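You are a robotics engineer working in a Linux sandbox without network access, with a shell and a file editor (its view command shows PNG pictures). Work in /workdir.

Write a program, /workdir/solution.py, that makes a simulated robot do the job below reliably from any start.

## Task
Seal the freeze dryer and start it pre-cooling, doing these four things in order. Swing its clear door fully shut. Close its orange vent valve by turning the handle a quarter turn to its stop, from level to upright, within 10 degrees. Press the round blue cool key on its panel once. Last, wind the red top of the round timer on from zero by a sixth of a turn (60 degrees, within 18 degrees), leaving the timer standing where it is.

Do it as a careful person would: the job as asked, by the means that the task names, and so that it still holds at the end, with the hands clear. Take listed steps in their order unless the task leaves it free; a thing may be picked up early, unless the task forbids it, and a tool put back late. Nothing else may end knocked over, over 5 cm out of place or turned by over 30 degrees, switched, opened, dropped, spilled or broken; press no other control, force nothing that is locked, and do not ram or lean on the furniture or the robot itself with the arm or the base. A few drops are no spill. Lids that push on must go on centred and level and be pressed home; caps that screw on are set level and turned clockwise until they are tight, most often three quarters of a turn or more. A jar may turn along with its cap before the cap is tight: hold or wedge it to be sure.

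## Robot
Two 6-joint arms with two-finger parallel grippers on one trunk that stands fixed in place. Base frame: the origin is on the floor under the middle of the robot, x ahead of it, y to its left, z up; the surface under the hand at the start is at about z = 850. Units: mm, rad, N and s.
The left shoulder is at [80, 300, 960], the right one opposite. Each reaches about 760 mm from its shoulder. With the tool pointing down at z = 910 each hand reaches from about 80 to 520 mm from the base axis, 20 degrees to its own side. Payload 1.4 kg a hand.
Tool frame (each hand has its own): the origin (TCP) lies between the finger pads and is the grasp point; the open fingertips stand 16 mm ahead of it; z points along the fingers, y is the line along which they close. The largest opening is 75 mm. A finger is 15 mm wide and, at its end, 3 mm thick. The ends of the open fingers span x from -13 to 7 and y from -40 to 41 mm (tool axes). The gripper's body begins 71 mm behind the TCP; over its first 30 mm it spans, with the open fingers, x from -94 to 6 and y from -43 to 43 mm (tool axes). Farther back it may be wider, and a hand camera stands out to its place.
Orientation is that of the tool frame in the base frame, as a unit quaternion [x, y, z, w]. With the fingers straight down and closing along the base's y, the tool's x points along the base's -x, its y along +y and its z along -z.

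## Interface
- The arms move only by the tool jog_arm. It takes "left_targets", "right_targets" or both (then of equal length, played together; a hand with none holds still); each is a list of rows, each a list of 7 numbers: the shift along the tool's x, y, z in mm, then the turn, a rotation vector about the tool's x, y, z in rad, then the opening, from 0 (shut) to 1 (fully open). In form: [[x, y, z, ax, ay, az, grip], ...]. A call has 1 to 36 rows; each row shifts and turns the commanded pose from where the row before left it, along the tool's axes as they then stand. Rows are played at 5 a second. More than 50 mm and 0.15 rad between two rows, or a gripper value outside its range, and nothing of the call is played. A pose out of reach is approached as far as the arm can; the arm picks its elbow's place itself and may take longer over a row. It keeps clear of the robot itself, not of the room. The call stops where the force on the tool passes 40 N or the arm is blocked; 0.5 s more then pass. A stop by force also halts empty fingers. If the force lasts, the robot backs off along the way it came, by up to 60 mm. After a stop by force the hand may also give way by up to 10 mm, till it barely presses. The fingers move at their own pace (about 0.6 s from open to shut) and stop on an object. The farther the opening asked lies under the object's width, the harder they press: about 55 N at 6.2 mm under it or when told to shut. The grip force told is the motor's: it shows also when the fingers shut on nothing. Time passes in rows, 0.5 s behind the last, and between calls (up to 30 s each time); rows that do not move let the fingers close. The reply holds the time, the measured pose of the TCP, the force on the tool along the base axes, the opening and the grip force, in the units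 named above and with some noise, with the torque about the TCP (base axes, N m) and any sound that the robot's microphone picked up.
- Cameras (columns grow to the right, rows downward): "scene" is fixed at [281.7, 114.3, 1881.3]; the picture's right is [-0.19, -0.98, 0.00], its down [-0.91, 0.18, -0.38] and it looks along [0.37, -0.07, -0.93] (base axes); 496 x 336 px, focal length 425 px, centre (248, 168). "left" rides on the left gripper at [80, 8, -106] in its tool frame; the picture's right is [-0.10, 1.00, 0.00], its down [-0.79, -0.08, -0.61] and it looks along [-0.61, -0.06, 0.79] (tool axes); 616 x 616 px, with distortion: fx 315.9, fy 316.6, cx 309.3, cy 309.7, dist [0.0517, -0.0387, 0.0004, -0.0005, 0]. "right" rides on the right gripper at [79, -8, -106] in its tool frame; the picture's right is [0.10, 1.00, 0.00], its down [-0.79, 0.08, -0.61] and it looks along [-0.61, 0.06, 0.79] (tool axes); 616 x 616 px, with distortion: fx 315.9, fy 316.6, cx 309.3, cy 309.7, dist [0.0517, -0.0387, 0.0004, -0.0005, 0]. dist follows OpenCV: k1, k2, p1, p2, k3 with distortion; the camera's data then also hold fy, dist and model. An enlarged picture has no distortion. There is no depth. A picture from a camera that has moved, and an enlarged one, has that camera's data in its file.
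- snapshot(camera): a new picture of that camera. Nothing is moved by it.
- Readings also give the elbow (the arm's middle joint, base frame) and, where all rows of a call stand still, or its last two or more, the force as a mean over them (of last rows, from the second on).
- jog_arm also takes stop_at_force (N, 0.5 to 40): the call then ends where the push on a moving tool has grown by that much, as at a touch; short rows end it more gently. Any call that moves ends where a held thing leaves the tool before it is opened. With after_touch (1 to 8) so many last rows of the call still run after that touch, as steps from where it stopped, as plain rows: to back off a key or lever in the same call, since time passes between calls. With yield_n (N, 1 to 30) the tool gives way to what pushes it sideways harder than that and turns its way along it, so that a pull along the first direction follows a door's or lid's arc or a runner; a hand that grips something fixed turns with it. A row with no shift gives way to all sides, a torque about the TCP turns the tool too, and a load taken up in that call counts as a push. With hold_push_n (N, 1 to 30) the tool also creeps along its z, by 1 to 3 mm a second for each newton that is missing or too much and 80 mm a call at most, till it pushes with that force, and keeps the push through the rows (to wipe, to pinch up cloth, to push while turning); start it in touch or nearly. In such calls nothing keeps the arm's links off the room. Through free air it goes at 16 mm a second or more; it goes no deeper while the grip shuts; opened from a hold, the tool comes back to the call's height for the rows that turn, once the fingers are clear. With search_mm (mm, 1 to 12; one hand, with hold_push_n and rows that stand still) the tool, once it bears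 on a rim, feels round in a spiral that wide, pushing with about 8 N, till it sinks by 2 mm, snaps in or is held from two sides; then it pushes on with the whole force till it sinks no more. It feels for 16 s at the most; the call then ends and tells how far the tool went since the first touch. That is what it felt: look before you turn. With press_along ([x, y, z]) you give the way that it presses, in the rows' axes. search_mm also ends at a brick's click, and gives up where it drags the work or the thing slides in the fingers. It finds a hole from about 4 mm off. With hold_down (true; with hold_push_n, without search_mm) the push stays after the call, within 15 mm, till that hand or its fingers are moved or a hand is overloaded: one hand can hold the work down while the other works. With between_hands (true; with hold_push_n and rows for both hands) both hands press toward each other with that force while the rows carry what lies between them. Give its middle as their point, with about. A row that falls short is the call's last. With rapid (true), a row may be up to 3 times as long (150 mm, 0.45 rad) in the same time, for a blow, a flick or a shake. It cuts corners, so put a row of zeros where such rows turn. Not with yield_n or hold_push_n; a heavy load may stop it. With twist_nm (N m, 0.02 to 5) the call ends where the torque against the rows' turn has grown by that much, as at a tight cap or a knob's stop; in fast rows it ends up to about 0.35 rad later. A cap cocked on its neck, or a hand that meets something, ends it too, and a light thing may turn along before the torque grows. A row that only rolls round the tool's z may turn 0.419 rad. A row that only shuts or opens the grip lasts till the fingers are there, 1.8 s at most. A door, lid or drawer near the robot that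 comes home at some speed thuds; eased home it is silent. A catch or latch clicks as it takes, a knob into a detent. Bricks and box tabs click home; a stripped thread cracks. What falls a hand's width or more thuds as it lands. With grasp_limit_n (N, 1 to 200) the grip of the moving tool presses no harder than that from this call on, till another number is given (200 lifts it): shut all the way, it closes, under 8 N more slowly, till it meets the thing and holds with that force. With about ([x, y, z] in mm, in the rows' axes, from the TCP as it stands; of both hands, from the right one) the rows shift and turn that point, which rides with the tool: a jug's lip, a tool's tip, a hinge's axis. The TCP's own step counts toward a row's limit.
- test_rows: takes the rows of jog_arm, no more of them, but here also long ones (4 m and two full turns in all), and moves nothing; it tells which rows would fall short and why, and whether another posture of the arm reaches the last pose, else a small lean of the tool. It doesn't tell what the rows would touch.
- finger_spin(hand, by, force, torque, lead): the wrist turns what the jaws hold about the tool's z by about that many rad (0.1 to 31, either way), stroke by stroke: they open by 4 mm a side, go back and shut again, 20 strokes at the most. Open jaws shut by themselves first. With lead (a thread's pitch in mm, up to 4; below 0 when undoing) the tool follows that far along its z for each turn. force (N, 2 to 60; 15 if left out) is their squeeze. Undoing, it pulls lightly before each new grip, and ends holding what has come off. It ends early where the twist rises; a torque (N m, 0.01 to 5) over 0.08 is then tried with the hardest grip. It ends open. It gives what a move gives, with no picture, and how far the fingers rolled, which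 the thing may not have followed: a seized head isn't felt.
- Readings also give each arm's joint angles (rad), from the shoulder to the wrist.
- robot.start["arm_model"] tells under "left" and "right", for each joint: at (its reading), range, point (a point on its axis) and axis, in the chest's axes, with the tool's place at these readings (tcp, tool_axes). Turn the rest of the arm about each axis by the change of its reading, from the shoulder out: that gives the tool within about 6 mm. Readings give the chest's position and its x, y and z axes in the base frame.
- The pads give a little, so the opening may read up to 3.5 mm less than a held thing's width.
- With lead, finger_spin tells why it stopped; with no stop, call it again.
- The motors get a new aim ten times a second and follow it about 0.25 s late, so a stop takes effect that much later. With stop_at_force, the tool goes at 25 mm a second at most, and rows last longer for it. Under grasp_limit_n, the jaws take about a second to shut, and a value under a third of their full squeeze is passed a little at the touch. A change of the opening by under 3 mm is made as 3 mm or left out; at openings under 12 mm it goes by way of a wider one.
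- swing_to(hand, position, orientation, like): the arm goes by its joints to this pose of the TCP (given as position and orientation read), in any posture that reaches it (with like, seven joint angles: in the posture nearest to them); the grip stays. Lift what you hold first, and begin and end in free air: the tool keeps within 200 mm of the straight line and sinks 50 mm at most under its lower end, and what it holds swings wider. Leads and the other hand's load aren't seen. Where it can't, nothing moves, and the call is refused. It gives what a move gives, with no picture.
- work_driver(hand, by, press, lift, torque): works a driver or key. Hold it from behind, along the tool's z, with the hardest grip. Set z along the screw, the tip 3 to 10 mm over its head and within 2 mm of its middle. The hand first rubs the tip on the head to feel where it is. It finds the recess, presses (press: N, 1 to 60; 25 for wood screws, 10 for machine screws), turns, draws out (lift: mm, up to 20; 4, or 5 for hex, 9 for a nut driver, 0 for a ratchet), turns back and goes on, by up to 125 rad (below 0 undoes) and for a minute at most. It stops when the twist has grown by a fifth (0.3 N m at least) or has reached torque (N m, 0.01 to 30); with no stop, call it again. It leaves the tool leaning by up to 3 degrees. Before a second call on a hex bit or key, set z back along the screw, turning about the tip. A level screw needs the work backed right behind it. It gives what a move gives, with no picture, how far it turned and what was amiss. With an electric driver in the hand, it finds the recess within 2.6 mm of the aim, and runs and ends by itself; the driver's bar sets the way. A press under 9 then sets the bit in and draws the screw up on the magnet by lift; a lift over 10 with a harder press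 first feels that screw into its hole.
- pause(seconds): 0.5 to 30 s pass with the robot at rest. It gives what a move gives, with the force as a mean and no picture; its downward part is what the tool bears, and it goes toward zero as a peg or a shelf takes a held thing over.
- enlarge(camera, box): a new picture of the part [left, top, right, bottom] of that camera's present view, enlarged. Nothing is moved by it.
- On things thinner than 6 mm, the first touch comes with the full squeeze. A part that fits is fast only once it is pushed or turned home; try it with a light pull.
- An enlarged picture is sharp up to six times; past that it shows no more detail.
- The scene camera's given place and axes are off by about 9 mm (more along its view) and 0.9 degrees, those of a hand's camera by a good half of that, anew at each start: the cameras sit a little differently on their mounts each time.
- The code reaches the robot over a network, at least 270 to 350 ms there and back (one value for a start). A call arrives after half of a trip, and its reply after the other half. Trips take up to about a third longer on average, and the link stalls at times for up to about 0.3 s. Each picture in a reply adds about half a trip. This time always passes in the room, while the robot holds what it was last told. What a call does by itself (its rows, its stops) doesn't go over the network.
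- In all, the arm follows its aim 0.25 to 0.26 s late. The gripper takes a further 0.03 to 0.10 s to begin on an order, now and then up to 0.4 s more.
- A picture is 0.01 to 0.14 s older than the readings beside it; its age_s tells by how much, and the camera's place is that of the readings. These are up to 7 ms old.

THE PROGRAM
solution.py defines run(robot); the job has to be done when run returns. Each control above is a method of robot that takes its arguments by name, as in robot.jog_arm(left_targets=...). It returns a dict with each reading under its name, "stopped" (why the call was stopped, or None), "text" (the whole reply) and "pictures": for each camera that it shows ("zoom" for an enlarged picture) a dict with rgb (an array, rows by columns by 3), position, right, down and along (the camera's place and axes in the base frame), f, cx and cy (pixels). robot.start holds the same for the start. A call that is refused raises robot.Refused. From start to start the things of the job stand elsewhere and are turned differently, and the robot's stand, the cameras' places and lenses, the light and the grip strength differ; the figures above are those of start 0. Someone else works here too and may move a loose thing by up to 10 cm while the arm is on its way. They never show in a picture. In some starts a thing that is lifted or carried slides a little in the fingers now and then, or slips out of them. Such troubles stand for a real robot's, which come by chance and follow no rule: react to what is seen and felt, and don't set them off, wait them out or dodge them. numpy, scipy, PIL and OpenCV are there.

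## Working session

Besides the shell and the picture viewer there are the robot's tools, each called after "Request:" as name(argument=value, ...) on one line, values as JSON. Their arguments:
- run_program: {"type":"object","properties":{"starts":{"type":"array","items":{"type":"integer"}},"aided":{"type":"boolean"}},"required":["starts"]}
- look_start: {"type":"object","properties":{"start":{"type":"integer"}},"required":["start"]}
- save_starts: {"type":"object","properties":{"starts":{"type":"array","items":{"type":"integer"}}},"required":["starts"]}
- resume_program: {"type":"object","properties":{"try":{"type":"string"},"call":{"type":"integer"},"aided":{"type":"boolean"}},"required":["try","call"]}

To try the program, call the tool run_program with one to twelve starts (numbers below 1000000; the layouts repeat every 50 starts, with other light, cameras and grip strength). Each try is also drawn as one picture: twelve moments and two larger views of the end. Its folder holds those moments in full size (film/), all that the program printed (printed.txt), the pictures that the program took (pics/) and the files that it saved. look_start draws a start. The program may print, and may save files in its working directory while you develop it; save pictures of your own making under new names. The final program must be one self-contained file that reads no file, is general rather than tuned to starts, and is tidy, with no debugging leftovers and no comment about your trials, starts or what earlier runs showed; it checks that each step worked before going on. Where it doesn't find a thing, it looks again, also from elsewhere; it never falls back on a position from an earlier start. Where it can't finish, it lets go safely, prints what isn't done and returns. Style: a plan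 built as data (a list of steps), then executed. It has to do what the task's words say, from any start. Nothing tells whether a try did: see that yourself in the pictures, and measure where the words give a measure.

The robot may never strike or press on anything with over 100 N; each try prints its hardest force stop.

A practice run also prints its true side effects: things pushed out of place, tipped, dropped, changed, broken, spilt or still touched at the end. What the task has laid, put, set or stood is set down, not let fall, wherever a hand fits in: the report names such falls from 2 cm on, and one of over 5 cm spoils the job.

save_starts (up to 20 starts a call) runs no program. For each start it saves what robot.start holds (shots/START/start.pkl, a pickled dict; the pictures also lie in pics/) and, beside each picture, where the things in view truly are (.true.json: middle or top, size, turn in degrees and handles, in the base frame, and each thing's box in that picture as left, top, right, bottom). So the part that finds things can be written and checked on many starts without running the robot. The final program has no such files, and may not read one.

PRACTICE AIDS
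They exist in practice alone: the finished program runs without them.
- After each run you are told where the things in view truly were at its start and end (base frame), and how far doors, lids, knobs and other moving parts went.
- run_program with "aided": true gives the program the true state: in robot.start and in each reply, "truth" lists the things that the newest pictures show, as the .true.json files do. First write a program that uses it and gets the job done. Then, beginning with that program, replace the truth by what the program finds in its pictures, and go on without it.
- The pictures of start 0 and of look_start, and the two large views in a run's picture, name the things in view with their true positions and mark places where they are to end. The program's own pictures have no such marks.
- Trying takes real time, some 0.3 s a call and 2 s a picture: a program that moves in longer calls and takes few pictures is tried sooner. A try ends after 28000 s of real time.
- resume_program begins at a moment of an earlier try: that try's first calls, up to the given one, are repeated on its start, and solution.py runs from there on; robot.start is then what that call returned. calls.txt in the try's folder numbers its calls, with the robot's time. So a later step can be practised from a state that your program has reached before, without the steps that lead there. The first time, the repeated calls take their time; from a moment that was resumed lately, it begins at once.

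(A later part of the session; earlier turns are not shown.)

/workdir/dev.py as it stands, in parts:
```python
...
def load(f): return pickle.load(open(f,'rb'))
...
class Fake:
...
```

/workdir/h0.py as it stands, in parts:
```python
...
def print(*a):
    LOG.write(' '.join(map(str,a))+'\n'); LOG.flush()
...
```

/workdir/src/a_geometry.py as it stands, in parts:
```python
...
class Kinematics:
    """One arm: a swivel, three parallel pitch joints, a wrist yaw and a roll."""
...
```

```bash
cd /workdir; cat src/b_camera.py src/c_hand_shape.py src/d_dryer.py src/d_timer.py; cat trace.py; cat q4.py q14.py q1.py
```

```text
# ---------------------------------------------------------------- pictures

class Picture:
    """A picture with its lens and the camera's pose as read."""

    def __init__(self, data):
        self.rgb = np.ascontiguousarray(data["rgb"])
        self.focal = np.array([data["f"], data.get("fy", data["f"])])
        self.centre = np.array([data["cx"], data["cy"]])
        self.dist = np.array(data.get("dist", np.zeros(5)), float)
        axes = np.transpose([data["right"], data["down"], data["along"]])
        self.read = frame(exp_rot(log_rot(axes)), data["position"])
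        self.smooth = cv2.GaussianBlur(self.rgb.astype(np.float32), (0, 0), 0.7)
        self.light = np.log(self.smooth.mean(2) + 40)

    def project(self, points, pose):
        """Pixels of points, the camera standing at pose; far off for points out of view."""
        local = (np.asarray(points, float) - pose[:3, 3]) @ pose[:3, :3]
        x, y = np.moveaxis(local[..., :2] / np.maximum(local[..., 2:], 1e-3), -1, 0)
        k1, k2, p1, p2, k3 = self.dist
        r = np.minimum(x * x + y * y, 2.2)
        gain = 1 + r * (k1 + r * (k2 + r * k3))
        bent = [x * gain + 2 * p1 * x * y + p2 * (r + 2 * x * x), y * gain + p1 * (r + 2 * y * y) + 2 * p2 * x * y]
        return np.stack(bent, -1) * self.focal + self.centre

    def rays(self, pixels, pose):
        matrix = np.array([[self.focal[0], 0, self.centre[0]], [0, self.focal[1], self.centre[1]], [0, 0, 1]])
        flat = cv2.undistortPoints(np.asarray(pixels, float).reshape(-1, 1, 2), matrix, self.dist).reshape(-1, 2)
        return unit(np.c_[flat, np.ones(len(flat))] @ pose[:3, :3].T)

    def on_plane(self, pixels, pose, axis, level):
        """Where the rays through pixels meet the plane on which one coordinate equals level."""
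        rays = self.rays(pixels, pose)
        return pose[:3, 3] + rays * ((level - pose[axis, 3]) / rays[:, axis])[:, None]

    def colour(self, name):
        """How strongly each pixel shows a colour; about 0 for grey and 0.5 or more for the colour."""
        r, g, b = np.moveaxis(self.smooth, -1, 0)
        if name == "blue":
            return (b - r) / (b + 90)
        if name == "orange":
            return np.minimum(r - g, 4 * (g - b)) / (r + 30)
        return np.minimum(r - g, r - g - 2.5 * (g - b)) / (r + 30)


View = namedtuple("View", "picture camera hidden")


def sample(image, pixels):
    """An image's values at fractional pixels; NaN outside it."""
    return map_coordinates(image, [pixels[..., 1], pixels[..., 0]], order=1, cval=np.nan)


def blobs(mask, least):
    """Pixel lists of a mask's connected parts, largest first."""
    count, labels, stats, _ = cv2.connectedComponentsWithStats(mask.astype(np.uint8))
    order = sorted(range(1, count), key=lambda i: -stats[i, cv2.CC_STAT_AREA])
    return [np.argwhere(labels == i)[:, ::-1] for i in order[:6] if stats[i, cv2.CC_STAT_AREA] >= least]


def seek_edges(image, pixels, normals, reach, least):
    """Along each normal, the steepest rise of the image within reach, and whether there is one."""
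    steps = np.arange(-reach - 1, reach + 1.01, 0.5)
    values = sample(image, pixels[:, None] + normals[:, None] * steps[:, None])
    rise, steps = np.nan_to_num(values[:, 2:] - values[:, :-2]), steps[1:-1]
    best = np.clip(np.argmax(rise * (1 - 0.3 * (steps / reach) ** 2), 1), 1, len(steps) - 2)
    before, top, after = (rise[np.arange(len(best)), best + k] for k in (-1, 0, 1))
    offset = steps[best] + 0.5 * np.clip(0.5 * (before - after) / np.minimum(before - 2 * top + after, -1e-6), -1, 1)
    found = (top > least) & (top >= before) & (top >= after) & np.isfinite(values).all(1)
    return pixels + normals * offset[:, None], found


# ---------------------------------------------------------------- the hand's shape (tool frame)

FULL_GAP = 75.0
TIP_AHEAD = 16.0
TIP_CORNERS = np.array([[5.3, -38.7, 14.5], [5.3, 39.7, 14.5]])     # of the open fingers, as the camera sees them
FINGER_SECTIONS = np.array([[16, -7, 3], [-10, -31, 9], [-32, -51, 18], [-48, -82, 24], [-64, -95, 24]])
FINGER_EDGE = 6.5       # sections above: z, least x, thickness; this is the greatest x of all of them


def finger_section(z, gap):
    """The corners of both fingers' sections at one z."""
    back, thick = (np.interp(-z, -FINGER_SECTIONS[:, 0], FINGER_SECTIONS[:, k]) for k in (1, 2))
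    corners = box_corners((back, gap / 2), (FINGER_EDGE, gap / 2 + thick))
    return [np.c_[corners * (1, side), np.full(4, z)] for side in (-1, 1)]


def hand_mask(picture, mount, gap):
    """Pixels that the hand covers in its own camera's picture."""
    parts = [box_corners((-95, -48, -85), (7, 48, -65)), box_corners((-70, -30, -130), (-12, 30, -85))]
    for near, far in zip(FINGER_SECTIONS[:, 0], FINGER_SECTIONS[1:, 0]):
        parts += [np.vstack(pair) for pair in zip(finger_section(near, gap), finger_section(far, gap))]
    mask = np.zeros(picture.light.shape, np.uint8)
    for part in parts:
        pixels = np.clip(picture.project(part, mount), -9000, 9000).astype(np.int32)
        cv2.fillConvexPoly(mask, cv2.convexHull(pixels), 1)
    return cv2.dilate(mask, np.ones((11, 11), np.uint8)).astype(np.float32)


def find_fingertip(picture, mount, side):
    """Pixel of an open finger's foremost corner, or None."""
    corner = TIP_CORNERS[(side + 1) // 2]
    pixel = picture.project(corner, mount)
    outline = picture.project(corner + [[-12, -1.5 * side, 0], [0, -1.5 * side, 0], [0, 1.5 * side, 0],
                                        [0, 7 * side, -22]], mount) - pixel
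    inside = outline[[0, 3]].mean(0)
    points, normals = [], []
    for a, b in zip(outline, outline[1:]):
        normal = unit((b - a)[::-1] * (1, -1))
        points += list(np.linspace(a, b, 8))
        normals += [normal * np.sign(normal @ (a - inside))] * 8
    tries = pixel + np.array(list(product(range(-40, 41), repeat=2)))[:, None] + points
    rise = np.nan_to_num(sample(picture.light, tries + 1.5 * np.array(normals))
                         - sample(picture.light, tries - 1.5 * np.array(normals)))
    score = (np.sign(rise) * np.sqrt(np.abs(rise))).mean(1)
    if score.max() < 0.25:
        return None
    pixel = tries[np.argmax(score), 0] - points[0]
    grid = pixel + np.stack(np.meshgrid(np.arange(-8, 8, 0.25), np.arange(-10, 8, 0.25)), -1)
    patch = sample(picture.light, grid)
    dark = blobs(patch < (np.percentile(patch[-16:], 15) + np.median(patch[:24])) / 2, 100)
    if not dark:
        return None
    top = dark[0][dark[0][:, 1] <= dark[0][:, 1].min() + 6]
    return grid[0, 0] + 0.25 * np.array([top[:, 0].mean(), top[:, 1].min()])


def true_mount(picture, mount):
    """The camera's pose on the tool, corrected by where it sees the open fingertips; or None."""
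    pixels = [find_fingertip(picture, mount, side) for side in (-1, 1)]
    if any(pixel is None for pixel in pixels):
        return None

    def moved(x):
        return mount @ frame(exp_rot(x[3:]), x[:3])

    def misfit(x):
        return np.r_[(picture.project(TIP_CORNERS, moved(x)) - pixels).ravel() / 0.5, x[:3] / (3, 3, 6), x[3:] / 0.01]

    fit = least_squares(misfit, np.zeros(6), x_scale=(1, 1, 1, 0.01, 0.01, 0.01))
    return moved(fit.x) if fit.cost < 18 else None


# ---------------------------------------------------------------- the dryer
# Its frame: origin on the cabinet's face behind the cool key, x inward, y to the left, z up.

TABLE = -212.0
TABLE_HEIGHT = 850.0
KEY = np.array([-8.0, 0, 0])                 # middle of the cool key's face
KEY_RADIUS = 11.0
VALVE = np.array([-27.0, -68, -134])         # middle of the valve's bar
BAR_HALF = np.array([10.0, 22, 6])           # the bar's half sizes, level
HINGE = np.array([-14.0, 314, -32])
DOOR_WIDTH = 260.0
DOOR_HALF = np.array([7.0, 120])             # half of its thickness and of its height
HANDLE = np.array([-42.0, -245, 0])          # middle of its upright grip, in the door's frame

Outline = namedtuple("Outline", "points normals fine")


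def face_outline(door_open):
    """Points on the edges of the dryer's face, their normals toward the lighter side, and which are fine detail."""
    points, normals, fine = [], [], []

    def rectangle(x, right, left, bottom, top, detail, step):
        corners = np.array([[x, right, bottom], [x, left, bottom], [x, left, top], [x, right, top]])
        for a, b, normal in zip(corners, np.roll(corners, -1, 0), (-Z, Y, Z, -Y)):
            for point in np.linspace(a, b, int(np.linalg.norm(b - a) / step) + 2)[1:-1]:
                points.append(point), normals.append(normal), fine.append(detail)

    rectangle(-2.0, -105.8, 38.0, -101.9, 113.0, False, 6)         # panel
    rectangle(-4.3, -93.5, 25.9, 28.0, 49.5, True, 7)              # displays
    rectangle(-4.3, -93.5, 25.9, 55.1, 76.6, True, 7)
    rectangle(-2.6, -1.4, 26.8, -164.5, -120.8, False, 6)          # the power switch's bezel
    if door_open:
        rectangle(-1.7, 61.1, 307.8, -150.0, 84.9, False, 16)      # the door's gasket
    for y, angle in product((0, -62), range(0, 360, 24)):          # keys
        outward = turn(X, angle) @ Y
        points.append(KEY + y * Y + KEY_RADIUS * outward), normals.append(-outward), fine.append(False)
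    return Outline(np.array(points), np.array(normals), np.array(fine))


Sighting = namedtuple("Sighting", "camera weight hits share")


def nudged(pose, x):
    """The pose shifted by x[:3] and turned in place by x[3:] / 200 rad."""
    return frame(exp_rot(x[3:] / 200) @ pose[:3, :3], pose[:3, 3] + x[:3])


def pose_gap(a, b):
    """The x for which nudged(b, x) is a."""
    return np.concatenate([a[..., :3, 3] - b[..., :3, 3],
                           200 * log_rot(a[..., :3, :3] @ np.swapaxes(b[..., :3, :3], -1, -2))], -1)


def image_normals(picture, pose, points, normals, tangents):
    """Pixels of edge points and the edges' normals in the picture."""
    pixels = picture.project(points, pose)
    across = unit((picture.project(points + tangents, pose) - pixels)[:, ::-1] * (1, -1) + 1e-9)
    side = np.sign(((picture.project(points + normals, pose) - pixels) * across).sum(1))
    return pixels, across * side[:, None]


def fit_face(picture, hidden, face, guess, reaches):
    """The camera's pose in the dryer's frame, from a guess, by laying the outline on the picture's edges."""
    pose = guess
    for reach in reaches:
        pixels, normals = image_normals(picture, pose, face.points, face.normals, np.cross(face.normals, X))
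        shown = (sample(hidden, pixels) == 0) & (~face.fine | (reach <= 4))
        edges, found = seek_edges(picture.light, pixels, normals, reach, 0.07)
        use = shown & found
        if use.sum() < 30:
            return None

        def misfit(x):
            miss = ((picture.project(face.points[use], nudged(pose, x)) - edges[use]) * normals[use]).sum(1)
            return np.r_[miss, pose_gap(nudged(pose, x), guess) * reach / 150]

        fit = least_squares(misfit, np.zeros(6), loss="cauchy", f_scale=reach / 5, max_nfev=12)
        pose = nudged(pose, fit.x)
    hits = int((np.abs(fit.fun[:-6]) < 0.7).sum())
    spread = np.linalg.inv(fit.jac.T @ fit.jac) * 4.0 + np.diag([0.8, 0.8, 0.8, 0.5, 0.5, 0.5]) ** 2
    return Sighting(pose, np.linalg.cholesky(np.linalg.inv(spread)).T, hits, hits / shown.sum())


def face_guesses(picture, guess):
    """Camera poses, turned about as the guess is, that lay the cool key on a blue spot and the valve on an orange one."""
    oranges = [blob.mean(0) for blob in blobs(picture.colour("orange") > 0.4, 20)]
    guesses = []
    for blue in blobs(picture.colour("blue") > 0.33, 20):
        rays = picture.rays(blue, guess)
        distance = KEY_RADIUS / (2 * np.sqrt(np.linalg.eigvalsh(np.cov(rays.T))[-1]))
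        seed = frame(guess[:3, :3], KEY - distance * unit(rays.mean(0)))
        guesses.append((12 + abs(seed[2, 3] - guess[2, 3]) / 30, seed))
        for orange in oranges:
            def misfit(x):
                miss = picture.project([KEY, VALVE], nudged(seed, x)) - [blue.mean(0), orange]
                return np.r_[miss.ravel(), x[:3] / (0.25 * distance), x[3:] / 15]

            fit = least_squares(misfit, np.zeros(6), max_nfev=20)
            guesses.append((fit.cost, nudged(seed, fit.x)))
    return [pose for _, pose in sorted(guesses, key=lambda item: item[0])[:4]]


def sight_dryer(picture, hidden, face, guess, sure):
    """The best fit of the dryer's face, or None; sure says that the guess is already close."""
    def good(sighting):
        return sighting is not None and sighting.hits >= 70 and sighting.share >= 0.5

    if sure:
        sighting = fit_face(picture, hidden, face, guess, (10, 6, 4, 2.5, 2))
        if good(sighting):
            return sighting
    fits = [fit_face(picture, hidden, face, pose, (20, 14, 9, 6, 4, 2.5, 2)) for pose in face_guesses(picture, guess)]
    return max(filter(good, fits), key=lambda sighting: sighting.hits, default=None)


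def door_frame(angle):
    """The door's frame: origin on its hinge, y back toward the hinge, x into the door from outside."""
    return frame(turn(Z, -np.asarray(angle, float)), HINGE)


def door_scores(view, angles):
    """For each angle, how well the edges of the door's pane and handle lie on edges in the picture."""
    picture, (thick, high) = view.picture, DOOR_HALF
    lines = [((x, -DOOR_WIDTH, -high), (x, -DOOR_WIDTH, high), 0) for x in (-thick, thick)]
    lines += [((-thick, -DOOR_WIDTH, z), (-thick, -DOOR_WIDTH / 2, z), 0) for z in (-high, high)]
    lines += [(HANDLE - 50 * Z, HANDLE + 50 * Z, radius) for radius in (-5, 5)]
    scores = []
    for angle in angles:
        score = 0.0
        for a, b, radius in lines:
            points = place(door_frame(angle), np.linspace(a, b, 30))
            tangent = unit(points[1] - points[0])
            outward = unit(np.cross(points - view.camera[:3, 3], tangent))
            pixels, normals = image_normals(picture, view.camera, points + radius * outward, outward, tangent)
            across = sample(picture.light, pixels + normals * np.arange(-3.5, 3.6, 0.5)[:, None, None])
            rise = np.nan_to_num(across[3:] - across[:-3]) * (sample(view.hidden, pixels) == 0)
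            score += np.abs(np.clip(rise, -0.15, 0.15).mean(1)).max()
        scores.append(score)
    return np.array(scores)


def door_angle(views, least=0):
    """How far the door stands open."""
    angles = np.arange(least, 91)
    return float(angles[np.argmax(sum(door_scores(view, angles) for view in views))])


def bar_corners(angles, inset=0.0):
    """The corners of the valve's bar, for each angle."""
    return VALVE + box_corners(inset - BAR_HALF, BAR_HALF - inset) @ np.swapaxes(turn(X, angles), 1, 2)


def valve_angle(view):
    """How far the valve's bar is turned from level, clockwise, from its orange outline; or None."""
    picture, directions = view.picture, ring(1, 0, np.arange(0, 360, 10))[:, :2]
    middle = picture.project(VALVE, view.camera)
    size = np.linalg.norm(picture.project(VALVE + BAR_HALF[1] * Z, view.camera) - middle)
    spots = [blob for blob in blobs(picture.colour("orange") > 0.3, size ** 2 / 2)
             if np.linalg.norm(blob.mean(0) - middle) < size / 2]
    if not spots or sample(view.hidden, spots[0].astype(float)).any():
        return None
    angles = np.arange(-30.0, 121)
    extents = (picture.project(bar_corners(angles, 1.5), view.camera) @ directions.T).max(1)
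    miss = extents - (spots[0] @ directions.T).max(0)
    free = np.c_[directions, np.ones(len(directions))]      # the outline may be shifted or swollen
    spread = (miss - miss @ free @ np.linalg.pinv(free)).std(1)
    return float(angles[np.argmin(spread)]) if spread.min() < 0.06 * size else None


def display_width(view):
    """The share of the temperature display's width that its text spans; None if part of it is hidden."""
    across, up = np.meshgrid(np.linspace(-91, 23, 115), np.linspace(59, 73, 15))
    pixels = view.picture.project(np.stack([np.full_like(up, -4.3), across, up], -1), view.camera)
    if not (sample(view.hidden, pixels) == 0).all():
        return None
    glow = sample(view.picture.smooth[..., 0] - view.picture.smooth[..., 2], pixels)
    lit = np.flatnonzero((glow > 0.5 * np.percentile(glow, 97)).sum(0) >= 3)
    return np.ptp(lit) / len(across[0]) if len(lit) else None


# ---------------------------------------------------------------- the timer
# Its place is the middle of its underside; heights are measured from there.

TIMER_RADIUS = 31.0
TIMER_SEAM = 34.5       # where its foot ends and its top begins
TIMER_HEIGHT = 62.0
TIMER_CROWN = 17.0      # radius at that height
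CAP_PROFILE = ((31.0, 47.0), (28.4, 54.6), (20.0, 58.3))     # radius and height of the red part's edges
CAP = np.vstack([ring(*edge) for edge in CAP_PROFILE])


def cap_outline(view, timer, count=72):
    """Points spread evenly along the outline of the red cap, and the outline's normals in the picture."""
    pixels = np.clip(view.picture.project(CAP + timer, view.camera), -9000, 9000)
    hull = cv2.convexHull(pixels.astype(np.float32), returnPoints=False).ravel()
    hull = np.r_[hull, hull[0]]
    sides = np.diff(pixels[hull], axis=0)
    along = np.r_[0, np.cumsum(np.linalg.norm(sides / np.ptp(pixels, axis=0), axis=1))]
    marks = (np.arange(count) + 0.5) / count * along[-1]
    points = np.transpose([np.interp(marks, along, column) for column in CAP[hull].T])
    return points, unit(sides[np.searchsorted(along, marks) - 1])[:, ::-1] * (1, -1)


def fit_timer(view, guess):
    """The timer's place from the outline of its red cap, or None if no such cap is there."""
    picture, camera, timer = view.picture, view.camera, guess
    red = np.maximum(picture.colour("red"), 0)
    coarse, fine = np.minimum(red, 0.4), red * (picture.smooth[..., 0] + 30) / 120
    size = np.ptp(picture.project(CAP + guess, camera), axis=0).max()
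    if not 5 < size < 400:
        return None
    for image, share in ((coarse, 0.25), (coarse, 0.15), (coarse, 0.08), (fine, 0.04), (fine, 0.02)):
        reach = max(2, round(size * share))
        rim, normals = cap_outline(view, timer)
        edges, found = seek_edges(-image, picture.project(rim + timer, camera), normals, reach, 0.04)
        use = found & (sample(view.hidden, edges) == 0)
        if use.sum() < 25:
            return None

        def misfit(x):
            miss = ((picture.project(rim[use] + x, camera) - edges[use]) * normals[use]).sum(1)
            return np.r_[miss, (x[2] - guess[2]) * reach / 40]

        fit = least_squares(misfit, timer, loss="cauchy", f_scale=reach / 3, max_nfev=12)
        timer = fit.x
    good = (np.abs(fit.fun[:-1]) < 0.6 + size / 150).sum() >= 32
    return timer if good and abs(timer[2] - guess[2]) < 0.15 * np.linalg.norm(guess - camera[:3, 3]) + 15 else None


def spot_timer(view, table):
    """The timer's place on a table of the given height, or None."""
    red = cv2.morphologyEx((view.picture.colour("red") > 0.25).astype(np.uint8), cv2.MORPH_OPEN, np.ones((3, 3)))
    for blob in blobs(red, 40):
        middle = (blob.min(0) + blob.max(0)) / 2
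        guess = view.picture.on_plane([middle], view.camera, 2, table + 53)[0] - 53 * Z
        if view.picture.rays([middle], view.camera)[0, 2] < -0.1:
            timer = fit_timer(view, guess)
            if timer is not None:
                return timer
    return None


def unrolled(view, timer, image, heights):
    """An image of the timer's side: a row for each height, a column for each degree, NaN where it does not show."""
    outward = ring(1, 0, np.arange(360))
    points = timer + TIMER_RADIUS * outward + np.asarray(heights)[:, None, None] * Z
    sight = view.camera[:3, 3] - points
    pixels = view.picture.project(points, view.camera)
    shown = ((unit(sight * (1, 1, 0)) * outward).sum(-1) > 0.42) & (sample(view.hidden, pixels) == 0)
    return np.where(shown, sample(image, pixels), np.nan)


def scale_marks(view, timer):
    """The ticks and numbers round the timer's top, freed of shading."""
    light = view.picture.light
    return unrolled(view, timer, light - cv2.medianBlur(light, 5) / 2 - cv2.blur(light, (9, 9)) / 2, np.arange(37, 45.6, 0.7))


def top_turn(before, after, expected):
    """How far the top has turned clockwise between two of its scales, near what is expected; or None."""
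    matches = []
    for angle in round(expected) + np.arange(-25, 26):
        a, b = before, np.roll(after, angle, 1)
        both = np.isfinite(a + b)
        matches.append((np.corrcoef(a[both], b[both])[0, 1] if both.sum() > 400 else 0, float(angle)))
    match, angle = max(matches)
    return angle if match > 0.4 else None


def index_mark(view, timer):
    """The bearing of the red mark on the timer's foot, or None if it does not show."""
    red = np.nan_to_num(np.median(unrolled(view, timer, view.picture.colour("red"), np.arange(26, 32.0)), 0))
    return float(np.argmax(red)) if red.max() > 0.15 else None


# ======== development tracing (not part of the final program)
import pickle, time as _time, functools, traceback
np.set_printoptions(precision=1, suppress=True, linewidth=200)
LOG=open('log.txt','w'); TR={'n':0,'T':{},'t':0}
def fmt(x):
    if isinstance(x,(float,np.floating)): return '%.1f'%x
    if isinstance(x,Arm): return x.side
    if isinstance(x,View): return 'view'
    if isinstance(x,np.ndarray): return str(x[:3,3]) if x.shape==(4,4) else str(x) if x.size<8 else 'arr'
    if isinstance(x,(tuple,list)): return '('+' '.join(map(fmt,x))+')'
    if isinstance(x,Job): return ''
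    return str(x) if not callable(x) else x.__name__
def log(*a): LOG.write('%5.0f '%TR['t']+' '.join(map(fmt,a))+'\n'); LOG.flush()
def truth():
    T=TR['T']
    return [T[k].get('now') for k in ('freeze dryer door','vent valve','cool key','dial') if k in T]+([T['kitchen timer']['centre'][:2],T['kitchen timer']['yaw']] if 'kitchen timer' in T else [])
def state(arm): 
    r=arm.reply; TR['t']=r['time']
    return arm.side[0],arm.pose[:3,3],'F',arm.force,'gap',arm.gap,'bend %.2f'%arm.joints[2],[l[:90] for l in r['text'].split('\n') if 'heard' in l or 'reach' in l or 'stopped' in l or 'touch' in l] or ''
def traced(owner,name,after):
    f=owner[name] if isinstance(owner,dict) else getattr(owner,name)
    @functools.wraps(f)
    def g(*a,**k):
        t0=_time.process_time()
        try: r=f(*a,**k)
        except Exception as e: log('!!',name,repr(e)); raise
        after(name,r,_time.process_time()-t0,*a); return r
    if isinstance(owner,dict): owner[name]=g
    else: setattr(owner,name,g)
def _snap(n,v,dt,arm):
    TR['n']+=1; TR['last']=v
    d=dict(v.picture.__dict__); d.pop('smooth'); d.pop('light')
    TR['rec']=[d,v.camera,v.hidden>0,False,dict(TR['T']),arm.side,arm.pose]; pickle.dump(TR['rec'],open('v%02d.pkl'%TR['n'],'wb'))
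def _look(n,v,dt,arm):
    if v: TR['rec'][1]=v.camera; TR['rec'][3]=True; pickle.dump(TR['rec'],open('v%02d.pkl'%TR['n'],'wb'))
    log('look v%02d'%TR['n'],arm.side[0],*((arm.sightings[-1][1].hits,'%.2f'%arm.sightings[-1][1].share,'moved',pose_gap(v.camera,TR['last'].camera),'D',arm.dryer[:3,3],np.degrees(arm.offsets)) if v else ('NONE',)))
traced(Arm,'snapshot',_snap); traced(Arm,'look',_look)
for n in ('travel','settle'): traced(Arm,n,lambda n,r,dt,arm,pose,*a: log(n,*state(arm),'err',pose_gap(arm.pose,pose)))
for n in ('bear','back_off'): traced(Arm,n,lambda n,r,dt,arm,*a: log(n,*state(arm)))
traced(Arm,'set_gap',lambda n,r,dt,arm,*a: len(a)>1 and log('grip',*state(arm)))
traced(Arm,'follow',lambda n,r,dt,arm,*a: len(a)>1 and (r or a[1]==0.5 and len(a[0])==12) and log('follow',*state(arm)))
traced(Arm,'poke',lambda n,r,dt,arm,p,*a: log('poke',*state(arm),p))
for n in ('door_angle','valve_angle','display_width','top_turn','index_mark','valve_stroke','timer_nudge','key_touch','winding_stroke','spot_timer'):
    traced(globals(),n,lambda n,r,dt,*a: log(n,r if n!='display_width' or r is None else '%.2f'%r,'%.1fs'%dt if dt>0.5 else ''))
def _step(n,r,dt,job,step): log('==',step.name,r,truth())
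traced(globals(),'carry_out',_step)
CALLS=[]
def _play(n,r,dt,arm,poses):
    CALLS.append(dict(side=arm.side,t=arm.reply['time'],aims=arm.kinematics.solve(np.array(poses)),aim=arm.aim,q=arm.joints,read=arm.read_pose(),lags=arm.lags.copy(),F=arm.force,gap=arm.gap,kind='play',text=arm.reply['text'][:0]+'|'.join(l for l in arm.reply['text'].split('\n') if not l.startswith(('left','right','chest','time')))))
def _follow(n,r,dt,arm,path,*a): CALLS[-1].update(kind='follow',goal=np.array(path)[-1],args=a); pickle.dump(CALLS,open('calls.pkl','wb'))
traced(Arm,'play',_play); traced(Arm,'follow',_follow)
class Spy:
    def __init__(s,r): s.r=r; s.note(r.start)
    def note(s,x):
        for t in x.get('truth') or []: TR['T'][t['name']]=t
        return x
    def __getattr__(s,k): return getattr(s.r,k)
    def snapshot(s,**k): return s.note(s.r.snapshot(**k))
_run=run
def run(robot): _run(Spy(robot))
exec(open('dev.py').read())
run,t0,t1=sys.argv[1],float(sys.argv[2]),float(sys.argv[3])
for c in load(f'runs/{run}/calls.pkl'):
    if t0<=c['t']<=t1:
        print('%5.1f'%c['t'],c['side'][0],c['kind'][0],len(c['aims']),'q',c['q'].round(3),'q-aim',((c['q']-c['aims'][-1])*1000).round(0),'q-goal',((c['q']-c['goal'])*1000).round(0) if 'goal' in c else '','F',c['F'].round(0),c['text'][:100])
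exec(open('dev.py').read())
import re
run,t0,t1=sys.argv[1],float(sys.argv[2]),float(sys.argv[3]); n=int(run.split('start')[1])%50
L=[l for l in open(f'runs/{run}/log.txt') if ' look v' in l and ' r ' in l and float(l.split()[0])<=t0+8][-1]
D,o=[np.array(x.split(),float) for x in re.findall(r'\[([^\]]*)\]',L)[1:3]]
a=Arm(Fake(n),'right',Room()); a.dryer=frame(position=D); a.offsets=np.radians(o)
for c in load(f'runs/{run}/calls.pkl'):
    if t0<=c['t']<=t1:
        P=a.pose_at(c['q']); A=a.pose_at(c['aims'][-1]); d=P[:3,2]
        print('%5.1f'%c['t'],c['kind'][0],len(c['aims']),'tip',place(P,[6.5,0,16]).round(1),'aim',place(A,[6.5,0,16]).round(1),'yaw %.1f pitch %.1f'%(np.degrees(np.arctan2(d[1],d[0])),-np.degrees(np.arcsin(d[2]))),'b %.2f'%c['q'][2],'F',c['F'].round(0),c['text'][:50])
exec(open('dev.py').read())
fs=sys.argv[2:]
tile([loadview('runs/'+f+'.pkl')[0].picture.rgb for f in fs],int(sys.argv[1]))
```

```bash
cd /workdir; ls runs | tail -12; grep -n "" runs/035*start11/log.txt | sed -n '/press the cool/,$p' | cut -c1-190
```

```text
033_start62
033_start63
033_start7
034_start11
035_start1
035_start11
035_start13
035_start14
035_start15
035_start2
035_start3
035_start9
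48:  190 == press the cool key True (0.0 -0.0 -0.0 0.1 (691.0 10.0) 130.0)
49:  190 spot_timer [679.2  17.3 823.2] 
50:  190 winding_stroke (24.1 right 30 43.3 32.5) 
51:  197 travel r [-161.1   -6.6 -121.1] F [-5.3 -1.9 -1.3] gap 74.5 bend 1.25  err [-1.3 -0.7 -3.3 -1.1  2.   0.2]
52:  197 spot_timer [-111.7   45.3 -207.4] 
53:  197 spot_timer None 
54:  215 settle r [-116.    44.  -152.4] F [-0.2 -1.4 -1.2] gap 74.5 bend 0.75  err [-0.6  0.7  0.9  0.2  0.5  0. ]
55:  217 grip r [-115.3   44.8 -151.1] F [-9.1 -5.1  0.2] gap 61.0 bend 0.76 
56:  217 index_mark None 
57:  219 bear r [-113.4   45.4 -156.8] F [-4.2 -2.6  9. ] gap 61.0 bend 0.77 
58:  224 bear r [-113.8   49.6 -156.3] F [-2.8 -1.   8. ] gap 61.0 bend 0.74 
59:  226 bear r [-115.8   48.2 -151. ] F [-4.  -3.2  0.6] gap 61.0 bend 0.70 
60:  233 back_off r [-148.8   40.4 -133.1] F [ 7.2  3.7 -0.3] gap 74.8 bend 1.02 
61:  233 spot_timer None 
62:  233 top_turn 32.0 
63:  233 index_mark None 
64:  239 back_off r [-179.2   34.2 -115.9] F [6.  4.  0.7] gap 74.8 bend 1.22 
65:  239 spot_timer [678.5  23.  820.6] 
66:  239 winding_stroke (28.3 right 30 46.5 37.5) 
67:  244 travel r [-164.5   -4.5 -115. ] F [-6.7 -0.8 -1.8] gap 74.8 bend 1.23  err [-1.7 -1.9 -1.5 -1.7  0.6  0.5]
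68:  244 spot_timer [-112.    49.4 -208.5] 
69:  244 spot_timer None 
70:  259 settle r [-118.6   46.6 -154.2] F [-8.3 -4.5  0. ] gap 74.8 bend 0.72  err [-0.6 -0.7 -0.9  0.2  1.4  0.2]
71:  261 grip r [-117.7   46.5 -152.9] F [-8.1 -4.7  0.3] gap 61.0 bend 0.70 
72:  261 index_mark None 
73:  264 bear r [-116.6   46.6 -158.2] F [-4.4 -2.   9. ] gap 61.0 bend 0.71 
74:  268 bear r [-117.1   53.3 -157.8] F [4.  2.9 9. ] gap 61.0 bend 0.75 
75:  271 bear r [-116.7   52.4 -153.1] F [-0.1 -0.9 -0.2] gap 61.0 bend 0.74 
76:  276 back_off r [-157.5   45.2 -142.6] F [ 6.7  5.  -0.6] gap 74.8 bend 1.05 
77:  276 spot_timer None 
78:  276 top_turn 34.0 
79:  276 index_mark None 
80:  282 back_off r [-187.2   40.9 -124.9] F [ 5.   2.8 -0.9] gap 74.8 bend 1.24 
81:  282 spot_timer [681.9  27.9 818.2] 
82:  282 winding_stroke (28.7 left 30 -18.5 10.9) 
83:  294 travel r [-406.1 -291.    26.5] F [1.9 0.4 1.9] gap 74.8 bend 2.23  err [-1.6  1.3  6.5 -0.1 -2.1  0.8]
84:  305 travel l [-174.3   78.3 -108.5] F [-7.   3.8 -1.2] gap 74.5 bend 1.30  err [ 2.8  0.3  4.7 -1.4 -2.   0.8]
85:  305 spot_timer [-110.6   43.9 -205.1] 
86:  305 spot_timer None 
87:  323 settle l [-118.    44.9 -151.3] F [-10.2   4.9  -2.1] gap 74.5 bend 0.75  err [ 0.2 -0.2 -1.2  0.6  0.  -0.5]
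88:  324 grip l [-117.3   46.  -150.9] F [ 2.  -1.3 -0.8] gap 61.0 bend 0.75 
89:  324 index_mark None 
90:  327 bear l [-118.8   43.3 -155.3] F [-14.    7.5   9. ] gap 61.0 bend 0.74 
91:  327 !! play Unfinished('the left arm was stopped: stopped in row 7 (left hand): the arm was blocked; the commanded pose is now the measured one')
92:  327 !! bear Unfinished('the left arm was stopped: stopped in row 7 (left hand): the arm was blocked; the commanded pose is now the measured one')
93:  337 back_off l [-145.4   61.6 -143.2] F [ 0.7 -0.8 -0.7] gap 75.1 bend 1.11 
94:  337 spot_timer [683.   24.1 832.7] 
95:  337 winding_stroke (29.3 right 30 35.4 16.4) 
96:  350 travel l [-426.2  358.4   20.2] F [ 0.9 -1.8 -0.6] gap 75.1 bend 2.27  err [-0.9  0.6  0.2  1.2 -0.6 -0.2]
97:  360 travel r [-168.7    1.7 -108.9] F [-5.5 -2.   0.6] gap 74.8 bend 1.32  err [ 1.6  0.1  3.7  0.7 -0.9 -1.5]
98:  360 spot_timer [-103.9   53.1 -208.7] 
99:  360 spot_timer None 
100:  382 settle r [-107.8   50.9 -144.7] F [4.7 3.  0.6] gap 74.8 bend 0.71  err [ 2.7  1.9  8.5  1.4 -3.4  0.6]
101:  387 back_off r [-135.5   30.5 -125.5] F [7.7 3.9 0.3] gap 74.8 bend 1.03 
102:  387 spot_timer [685.4  24.3 824.5] 
103:  387 winding_stroke (26.2 right 30 38.4 21.4) 
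104:  390 travel r [-159.1    8.  -113.7] F [ 5.4  2.9 -0.3] gap 74.8 bend 1.24  err [ 2.2 -0.4  2.  -0.2 -1.2 -0.6]
105:  390 spot_timer [-102.8   51.3 -207.4] 
106:  390 spot_timer None 
107:  411 settle r [-107.    49.2 -144.7] F [14.3  6.7  0.4] gap 74.8 bend 0.69  err [ 3.6  0.2  8.7  1.9 -3.4 -1.1]
108:  416 back_off r [-135.3   28.2 -125.6] F [ 3.3  1.3 -0.9] gap 74.8 bend 1.05 
109:  416 spot_timer [684.2  24.3 829.2] 
110:  416 winding_stroke (18.0 left 27 -11.9 24.3) 
111:  429 travel r [-404.8 -291.8   29. ] F [1.2 0.  1.3] gap 74.8 bend 2.24  err [-0.3  0.4  9.  -0.8 -5.1  0.1]
112:  440 travel l [-178.5   69.2 -120.3] F [-4.8  3.8  0. ] gap 75.1 bend 1.35  err [-1.1  0.9 -0.3  0.9  0.9  0.9]
113:  440 spot_timer None 
114:  440 spot_timer None 
115:  456 settle l [-113.8   41.5 -149.5] F [-7.6  3.7 -0.9] gap 75.1 bend 0.76  err [-0.1  0.1  0.7 -0.1  0.4  0.3]
116:  457 grip l [-113.6   41.8 -149.5] F [-7.5  4.6 -0.5] gap 61.0 bend 0.76 
117:  457 index_mark None 
118:  460 bear l [-113.5   40.7 -153.2] F [-8.   4.1  9.3] gap 61.0 bend 0.78 
119:  460 !! play Unfinished('the left arm was stopped: stopped in row 12 (left hand): the arm was blocked; the commanded pose is now the measured one')
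120:  460 !! bear Unfinished('the left arm was stopped: stopped in row 12 (left hand): the arm was blocked; the commanded pose is now the measured one')
121:  471 back_off l [-137.9   62.8 -145.5] F [ 1.5 -0.3  0.2] gap 74.8 bend 1.14 
122:  471 spot_timer [692.3  20.2 823.2] 
123:  471 winding_stroke (29.8 right 30 41.7 29.7) 
124:  483 travel l [-425.5  359.    20.2] F [ 2.4 -0.   1. ] gap 74.8 bend 2.27  err [-0.2  1.2  0.2  0.5 -1.1 -0.6]
125:  494 travel r [-157.8   -8.8 -103.7] F [-5.6 -2.3 -0.9] gap 74.8 bend 1.24  err [ 2.7 -1.2  8.3  0.3 -2.5 -0.9]
126:  494 spot_timer [ -99.2   49.7 -208.7] 
127:  494 spot_timer None 
128:  519 settle r [-102.    46.5 -152.6] F [10.   4.4 -0.1] gap 74.8 bend 0.51  err [ 1.8  0.9  0.4 -0.9  0.1 -1.1]
129:  519 !! play Unfinished('the right arm was stopped: stopped in row 1 (right hand): the held thing left the tool; the commanded pose is now the measured one')
130:  519 !! set_gap Unfinished('the right arm was stopped: stopped in row 1 (right hand): the held thing left the tool; the commanded pose is now the measured one')
131:  530 back_off r [-127.5   25.1 -128.4] F [-3.4 -0.7 -0.8] gap 75.1 bend 0.96 
132:  530 spot_timer [693.5  23.6 825.2] 
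133:  530 winding_stroke (18.4 right 27 45.1 35.6) 
134:  533 travel r [-149.9   -2.9 -125.2] F [7.5 2.7 0.2] gap 75.1 bend 1.24  err [ 1.  -0.7 -5.6 -1.4  2.1 -1.3]
135:  533 spot_timer None 
136:  533 spot_timer None 
137:  555 settle r [-103.6   45.9 -160.1] F [-1.3 -0.4 -1.7] gap 75.1 bend 0.70  err [-0.6 -1.4 -6.3 -0.7  1.5 -0.6]
138:  560 back_off r [-129.9   20.8 -147.6] F [7.5 3.2 0.4] gap 75.1 bend 1.05 
139:  560 == wind the timer False (0.0 -0.0 -0.0 64.2 (705.0 16.0) 119.0)
140:  561 travel l [-425.8  358.    16.2] F [-0.5  1.1 -1. ] gap 74.8 bend 2.28  err [-0.5  0.2 -3.8  0.8  1.2 -0.1]
141:  573 travel r [-406.9 -290.2   22.2] F [2.1 0.5 2.1] gap 75.1 bend 2.25  err [-2.4  2.1  2.2  0.4 -2.1  1.5]
```

```bash
cd /workdir; cat dev.py; cat > q22.py <<'EOF'
exec(open('dev.py').read())
import glob
for f in sorted(glob.glob('runs/035*/calls.pkl')):
    n=int(f.split('start')[1].split('/')[0])%50
    for c in load(f):
        if c['kind']=='play' and 55<c['gap']<66 and len(c['aims'])>3:
            k=Kinematics(Fake(n).start,c['side'])
            print(f[5:17],'%5.0f'%c['t'],c['side'][0],len(c['aims']),'dq',((c['q']-c['aims'][-1])*1000).round(0),'dtcp %.0f'%np.linalg.norm(c['aim'][:3,3]-c['read'][:3,3]),'F',c['F'].round(0),'b %.2f'%c['q'][2])
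EOF
python3 q22.py
```

```text
import glob,pickle,time,json,sys,os
for _f in sorted(glob.glob('/workdir/src/[a-y]_*.py')): exec(compile(open(_f).read(),_f,'exec'))
np.set_printoptions(precision=2,suppress=True,linewidth=200)
def load(f): return pickle.load(open(f,'rb'))
def loadpic(f):
    p=json.load(open(f[:-4]+'.json')); p['rgb']=cv2.imread(f)[:,:,::-1].copy(); return p
def tile(ims,cols,f='v/a.png',w=None):
    if w: ims=[cv2.resize(i,(w,int(i.shape[0]*w/i.shape[1])),interpolation=cv2.INTER_AREA) for i in ims]
    H=max(i.shape[0] for i in ims);W=max(i.shape[1] for i in ims); rows=(len(ims)+cols-1)//cols
    o=np.zeros((H*rows,W*cols,3),np.uint8)
    for k,i in enumerate(ims): o[k//cols*H:k//cols*H+i.shape[0],k%cols*W:k%cols*W+i.shape[1]]=i
    cv2.imwrite(f,o[:,:,::-1])
def dots(im,uv,col=(255,0,255),r=1,k=1):
    for u in np.reshape(uv,(-1,2)):
        if np.abs(u).max()<3000: cv2.circle(im,tuple(int(a) for a in ((u+.5)*k-.5).round()),r,col,-1)
def loadview(f):
    d,cam,hid,cal,T=load(f)[:5]; p=Picture.__new__(Picture); p.__dict__.update(d)
    p.smooth=cv2.GaussianBlur(p.rgb.astype(np.float32),(0,0),0.7); p.light=np.log(p.smooth.mean(2)+40)
    return View(p,cam,hid.astype(np.float32)),T
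class Fake:
    def __init__(s,n): s.start=load(f'/workdir/shots/{n}/start.pkl')
def fakejob(n):
    j=Job(Fake(n)); t={x['name']:x for x in json.load(open(f'/workdir/shots/{n}/pics/000_scene.true.json'))['things']}
    D=np.array(t['vent valve']['pivot'])-[-14,-68,-134]
    for a in j.arms: a.dryer=frame(position=D)
    j.room.timer=np.array(t['kitchen timer']['centre'])-D-17*Z; j.room.door_angles=[0]
    return j
035_start1/c   232 l 9 dq [  1. -64. -48. -51.  38.  -4.] dtcp 64 F [-2.  2.  9.] b 1.00
035_start1/c   239 l 27 dq [  5. -68. -36. -81. -16.   4.] dtcp 66 F [-6.  1.  9.] b 1.06
035_start1/c   241 l 9 dq [  1.  -4. -14. -17.   5.  -6.] dtcp 12 F [-0. -0.  2.] b 1.04
035_start11/   219 r 9 dq [  -1.  -74.  -47. -120.  -20.    7.] dtcp 97 F [-4. -3.  9.] b 0.77
035_start11/   224 r 16 dq [  -3.  -80.  -33. -140.    2.  -19.] dtcp 97 F [-3. -1.  8.] b 0.74
035_start11/   226 r 9 dq [  0.  -2. -29.  -3.   6.  -6.] dtcp 16 F [-4. -3.  1.] b 0.70
035_start11/   264 r 9 dq [  -1.  -76.  -48. -108.  -24.    4.] dtcp 95 F [-4. -2.  9.] b 0.71
035_start11/   268 r 18 dq [   1.  -82.  -25. -148.   12.  -14.] dtcp 97 F [4. 3. 9.] b 0.75
035_start11/   271 r 9 dq [  0. -14.  12. -58.  -0. -11.] dtcp 16 F [-0. -1. -0.] b 0.74
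035_start11/   327 l 9 dq [  4. -74. -61. -84.   7.  -1.] dtcp 94 F [-14.   7.   9.] b 0.74
035_start11/   460 l 9 dq [   1.  -84.  -37. -115.   13.   -3.] dtcp 97 F [-8.  4.  9.] b 0.78
035_start13/   325 r 9 dq [ -1. -76. -29. -85. -42.   5.] dtcp 72 F [ 2. -0. 11.] b 1.03
035_start13/   332 r 27 dq [ -5. -68. -40. -87.  34. -14.] dtcp 72 F [-6. -3.  8.] b 1.00
035_start13/   334 r 9 dq [ -3. -10.  -2. -22.   5.  -4.] dtcp 11 F [2. 0. 0.] b 1.00
035_start14/   214 r 9 dq [ -1. -56. -48. -27. -21.   1.] dtcp 50 F [-2. -1.  9.] b 0.94
035_start14/   220 r 27 dq [ -6. -67. -25. -47.  11. -10.] dtcp 49 F [-4. -4.  8.] b 0.94
035_start14/   222 r 9 dq [ -4.  -1. -18.   4.   4.   1.] dtcp 7 F [-1. -1.  1.] b 0.92
035_start15/   273 r 9 dq [ -2. -72. -47. -94. -35.   0.] dtcp 84 F [ 1. -0. 12.] b 0.98
035_start15/   277 r 16 dq [  -5.  -71.  -34. -143.   -5.  -16.] dtcp 90 F [-6. -3.  7.] b 1.16
035_start15/   280 r 9 dq [ -3.  -6.  -8. -39.   0.  -9.] dtcp 16 F [6. 1. 1.] b 1.14
035_start15/   314 r 9 dq [ -2. -68. -51. -82. -40.   0.] dtcp 81 F [-5. -2. 10.] b 0.91
035_start15/   318 r 18 dq [  -5.  -72.  -36. -126.  -10.  -12.] dtcp 88 F [-6. -1.  9.] b 1.15
035_start15/   321 r 9 dq [ -3.  -6.  -3. -38.  -3.  -1.] dtcp 14 F [-2. -2.  2.] b 1.14
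035_start2/c   206 r 9 dq [ -2. -59. -38. -38. -20.   1.] dtcp 49 F [ 4.  0. 11.] b 1.11
035_start2/c   212 r 27 dq [ -4. -70. -18. -56.  26. -13.] dtcp 49 F [-2. -2.  8.] b 1.12
035_start2/c   214 r 9 dq [ -3. -12.   2. -15.   9.  -1.] dtcp 8 F [-5. -2.  1.] b 1.10
035_start3/c   207 r 9 dq [ -1. -67. -37. -49. -33.   1.] dtcp 58 F [ 2.  1. 11.] b 0.93
035_start3/c   213 r 27 dq [ -7. -69. -31. -60.  22. -13.] dtcp 59 F [-4. -5.  9.] b 0.93
035_start3/c   216 r 9 dq [ -5. -10.  -3. -15.   7.  -5.] dtcp 10 F [-3. -2.  0.] b 0.92
035_start9/c   206 r 9 dq [ -1. -42. -30.   3.   8.  -1.] dtcp 24 F [-1. -2. 10.] b 1.56
035_start9/c   212 r 27 dq [ -2. -36. -38.   9.  -2. -17.] dtcp 24 F [-2. -1.  9.] b 1.56
035_start9/c   215 r 9 dq [-2. -5. -7.  5.  3. -9.] dtcp 4 F [-1. -1.  1.] b 1.56
```

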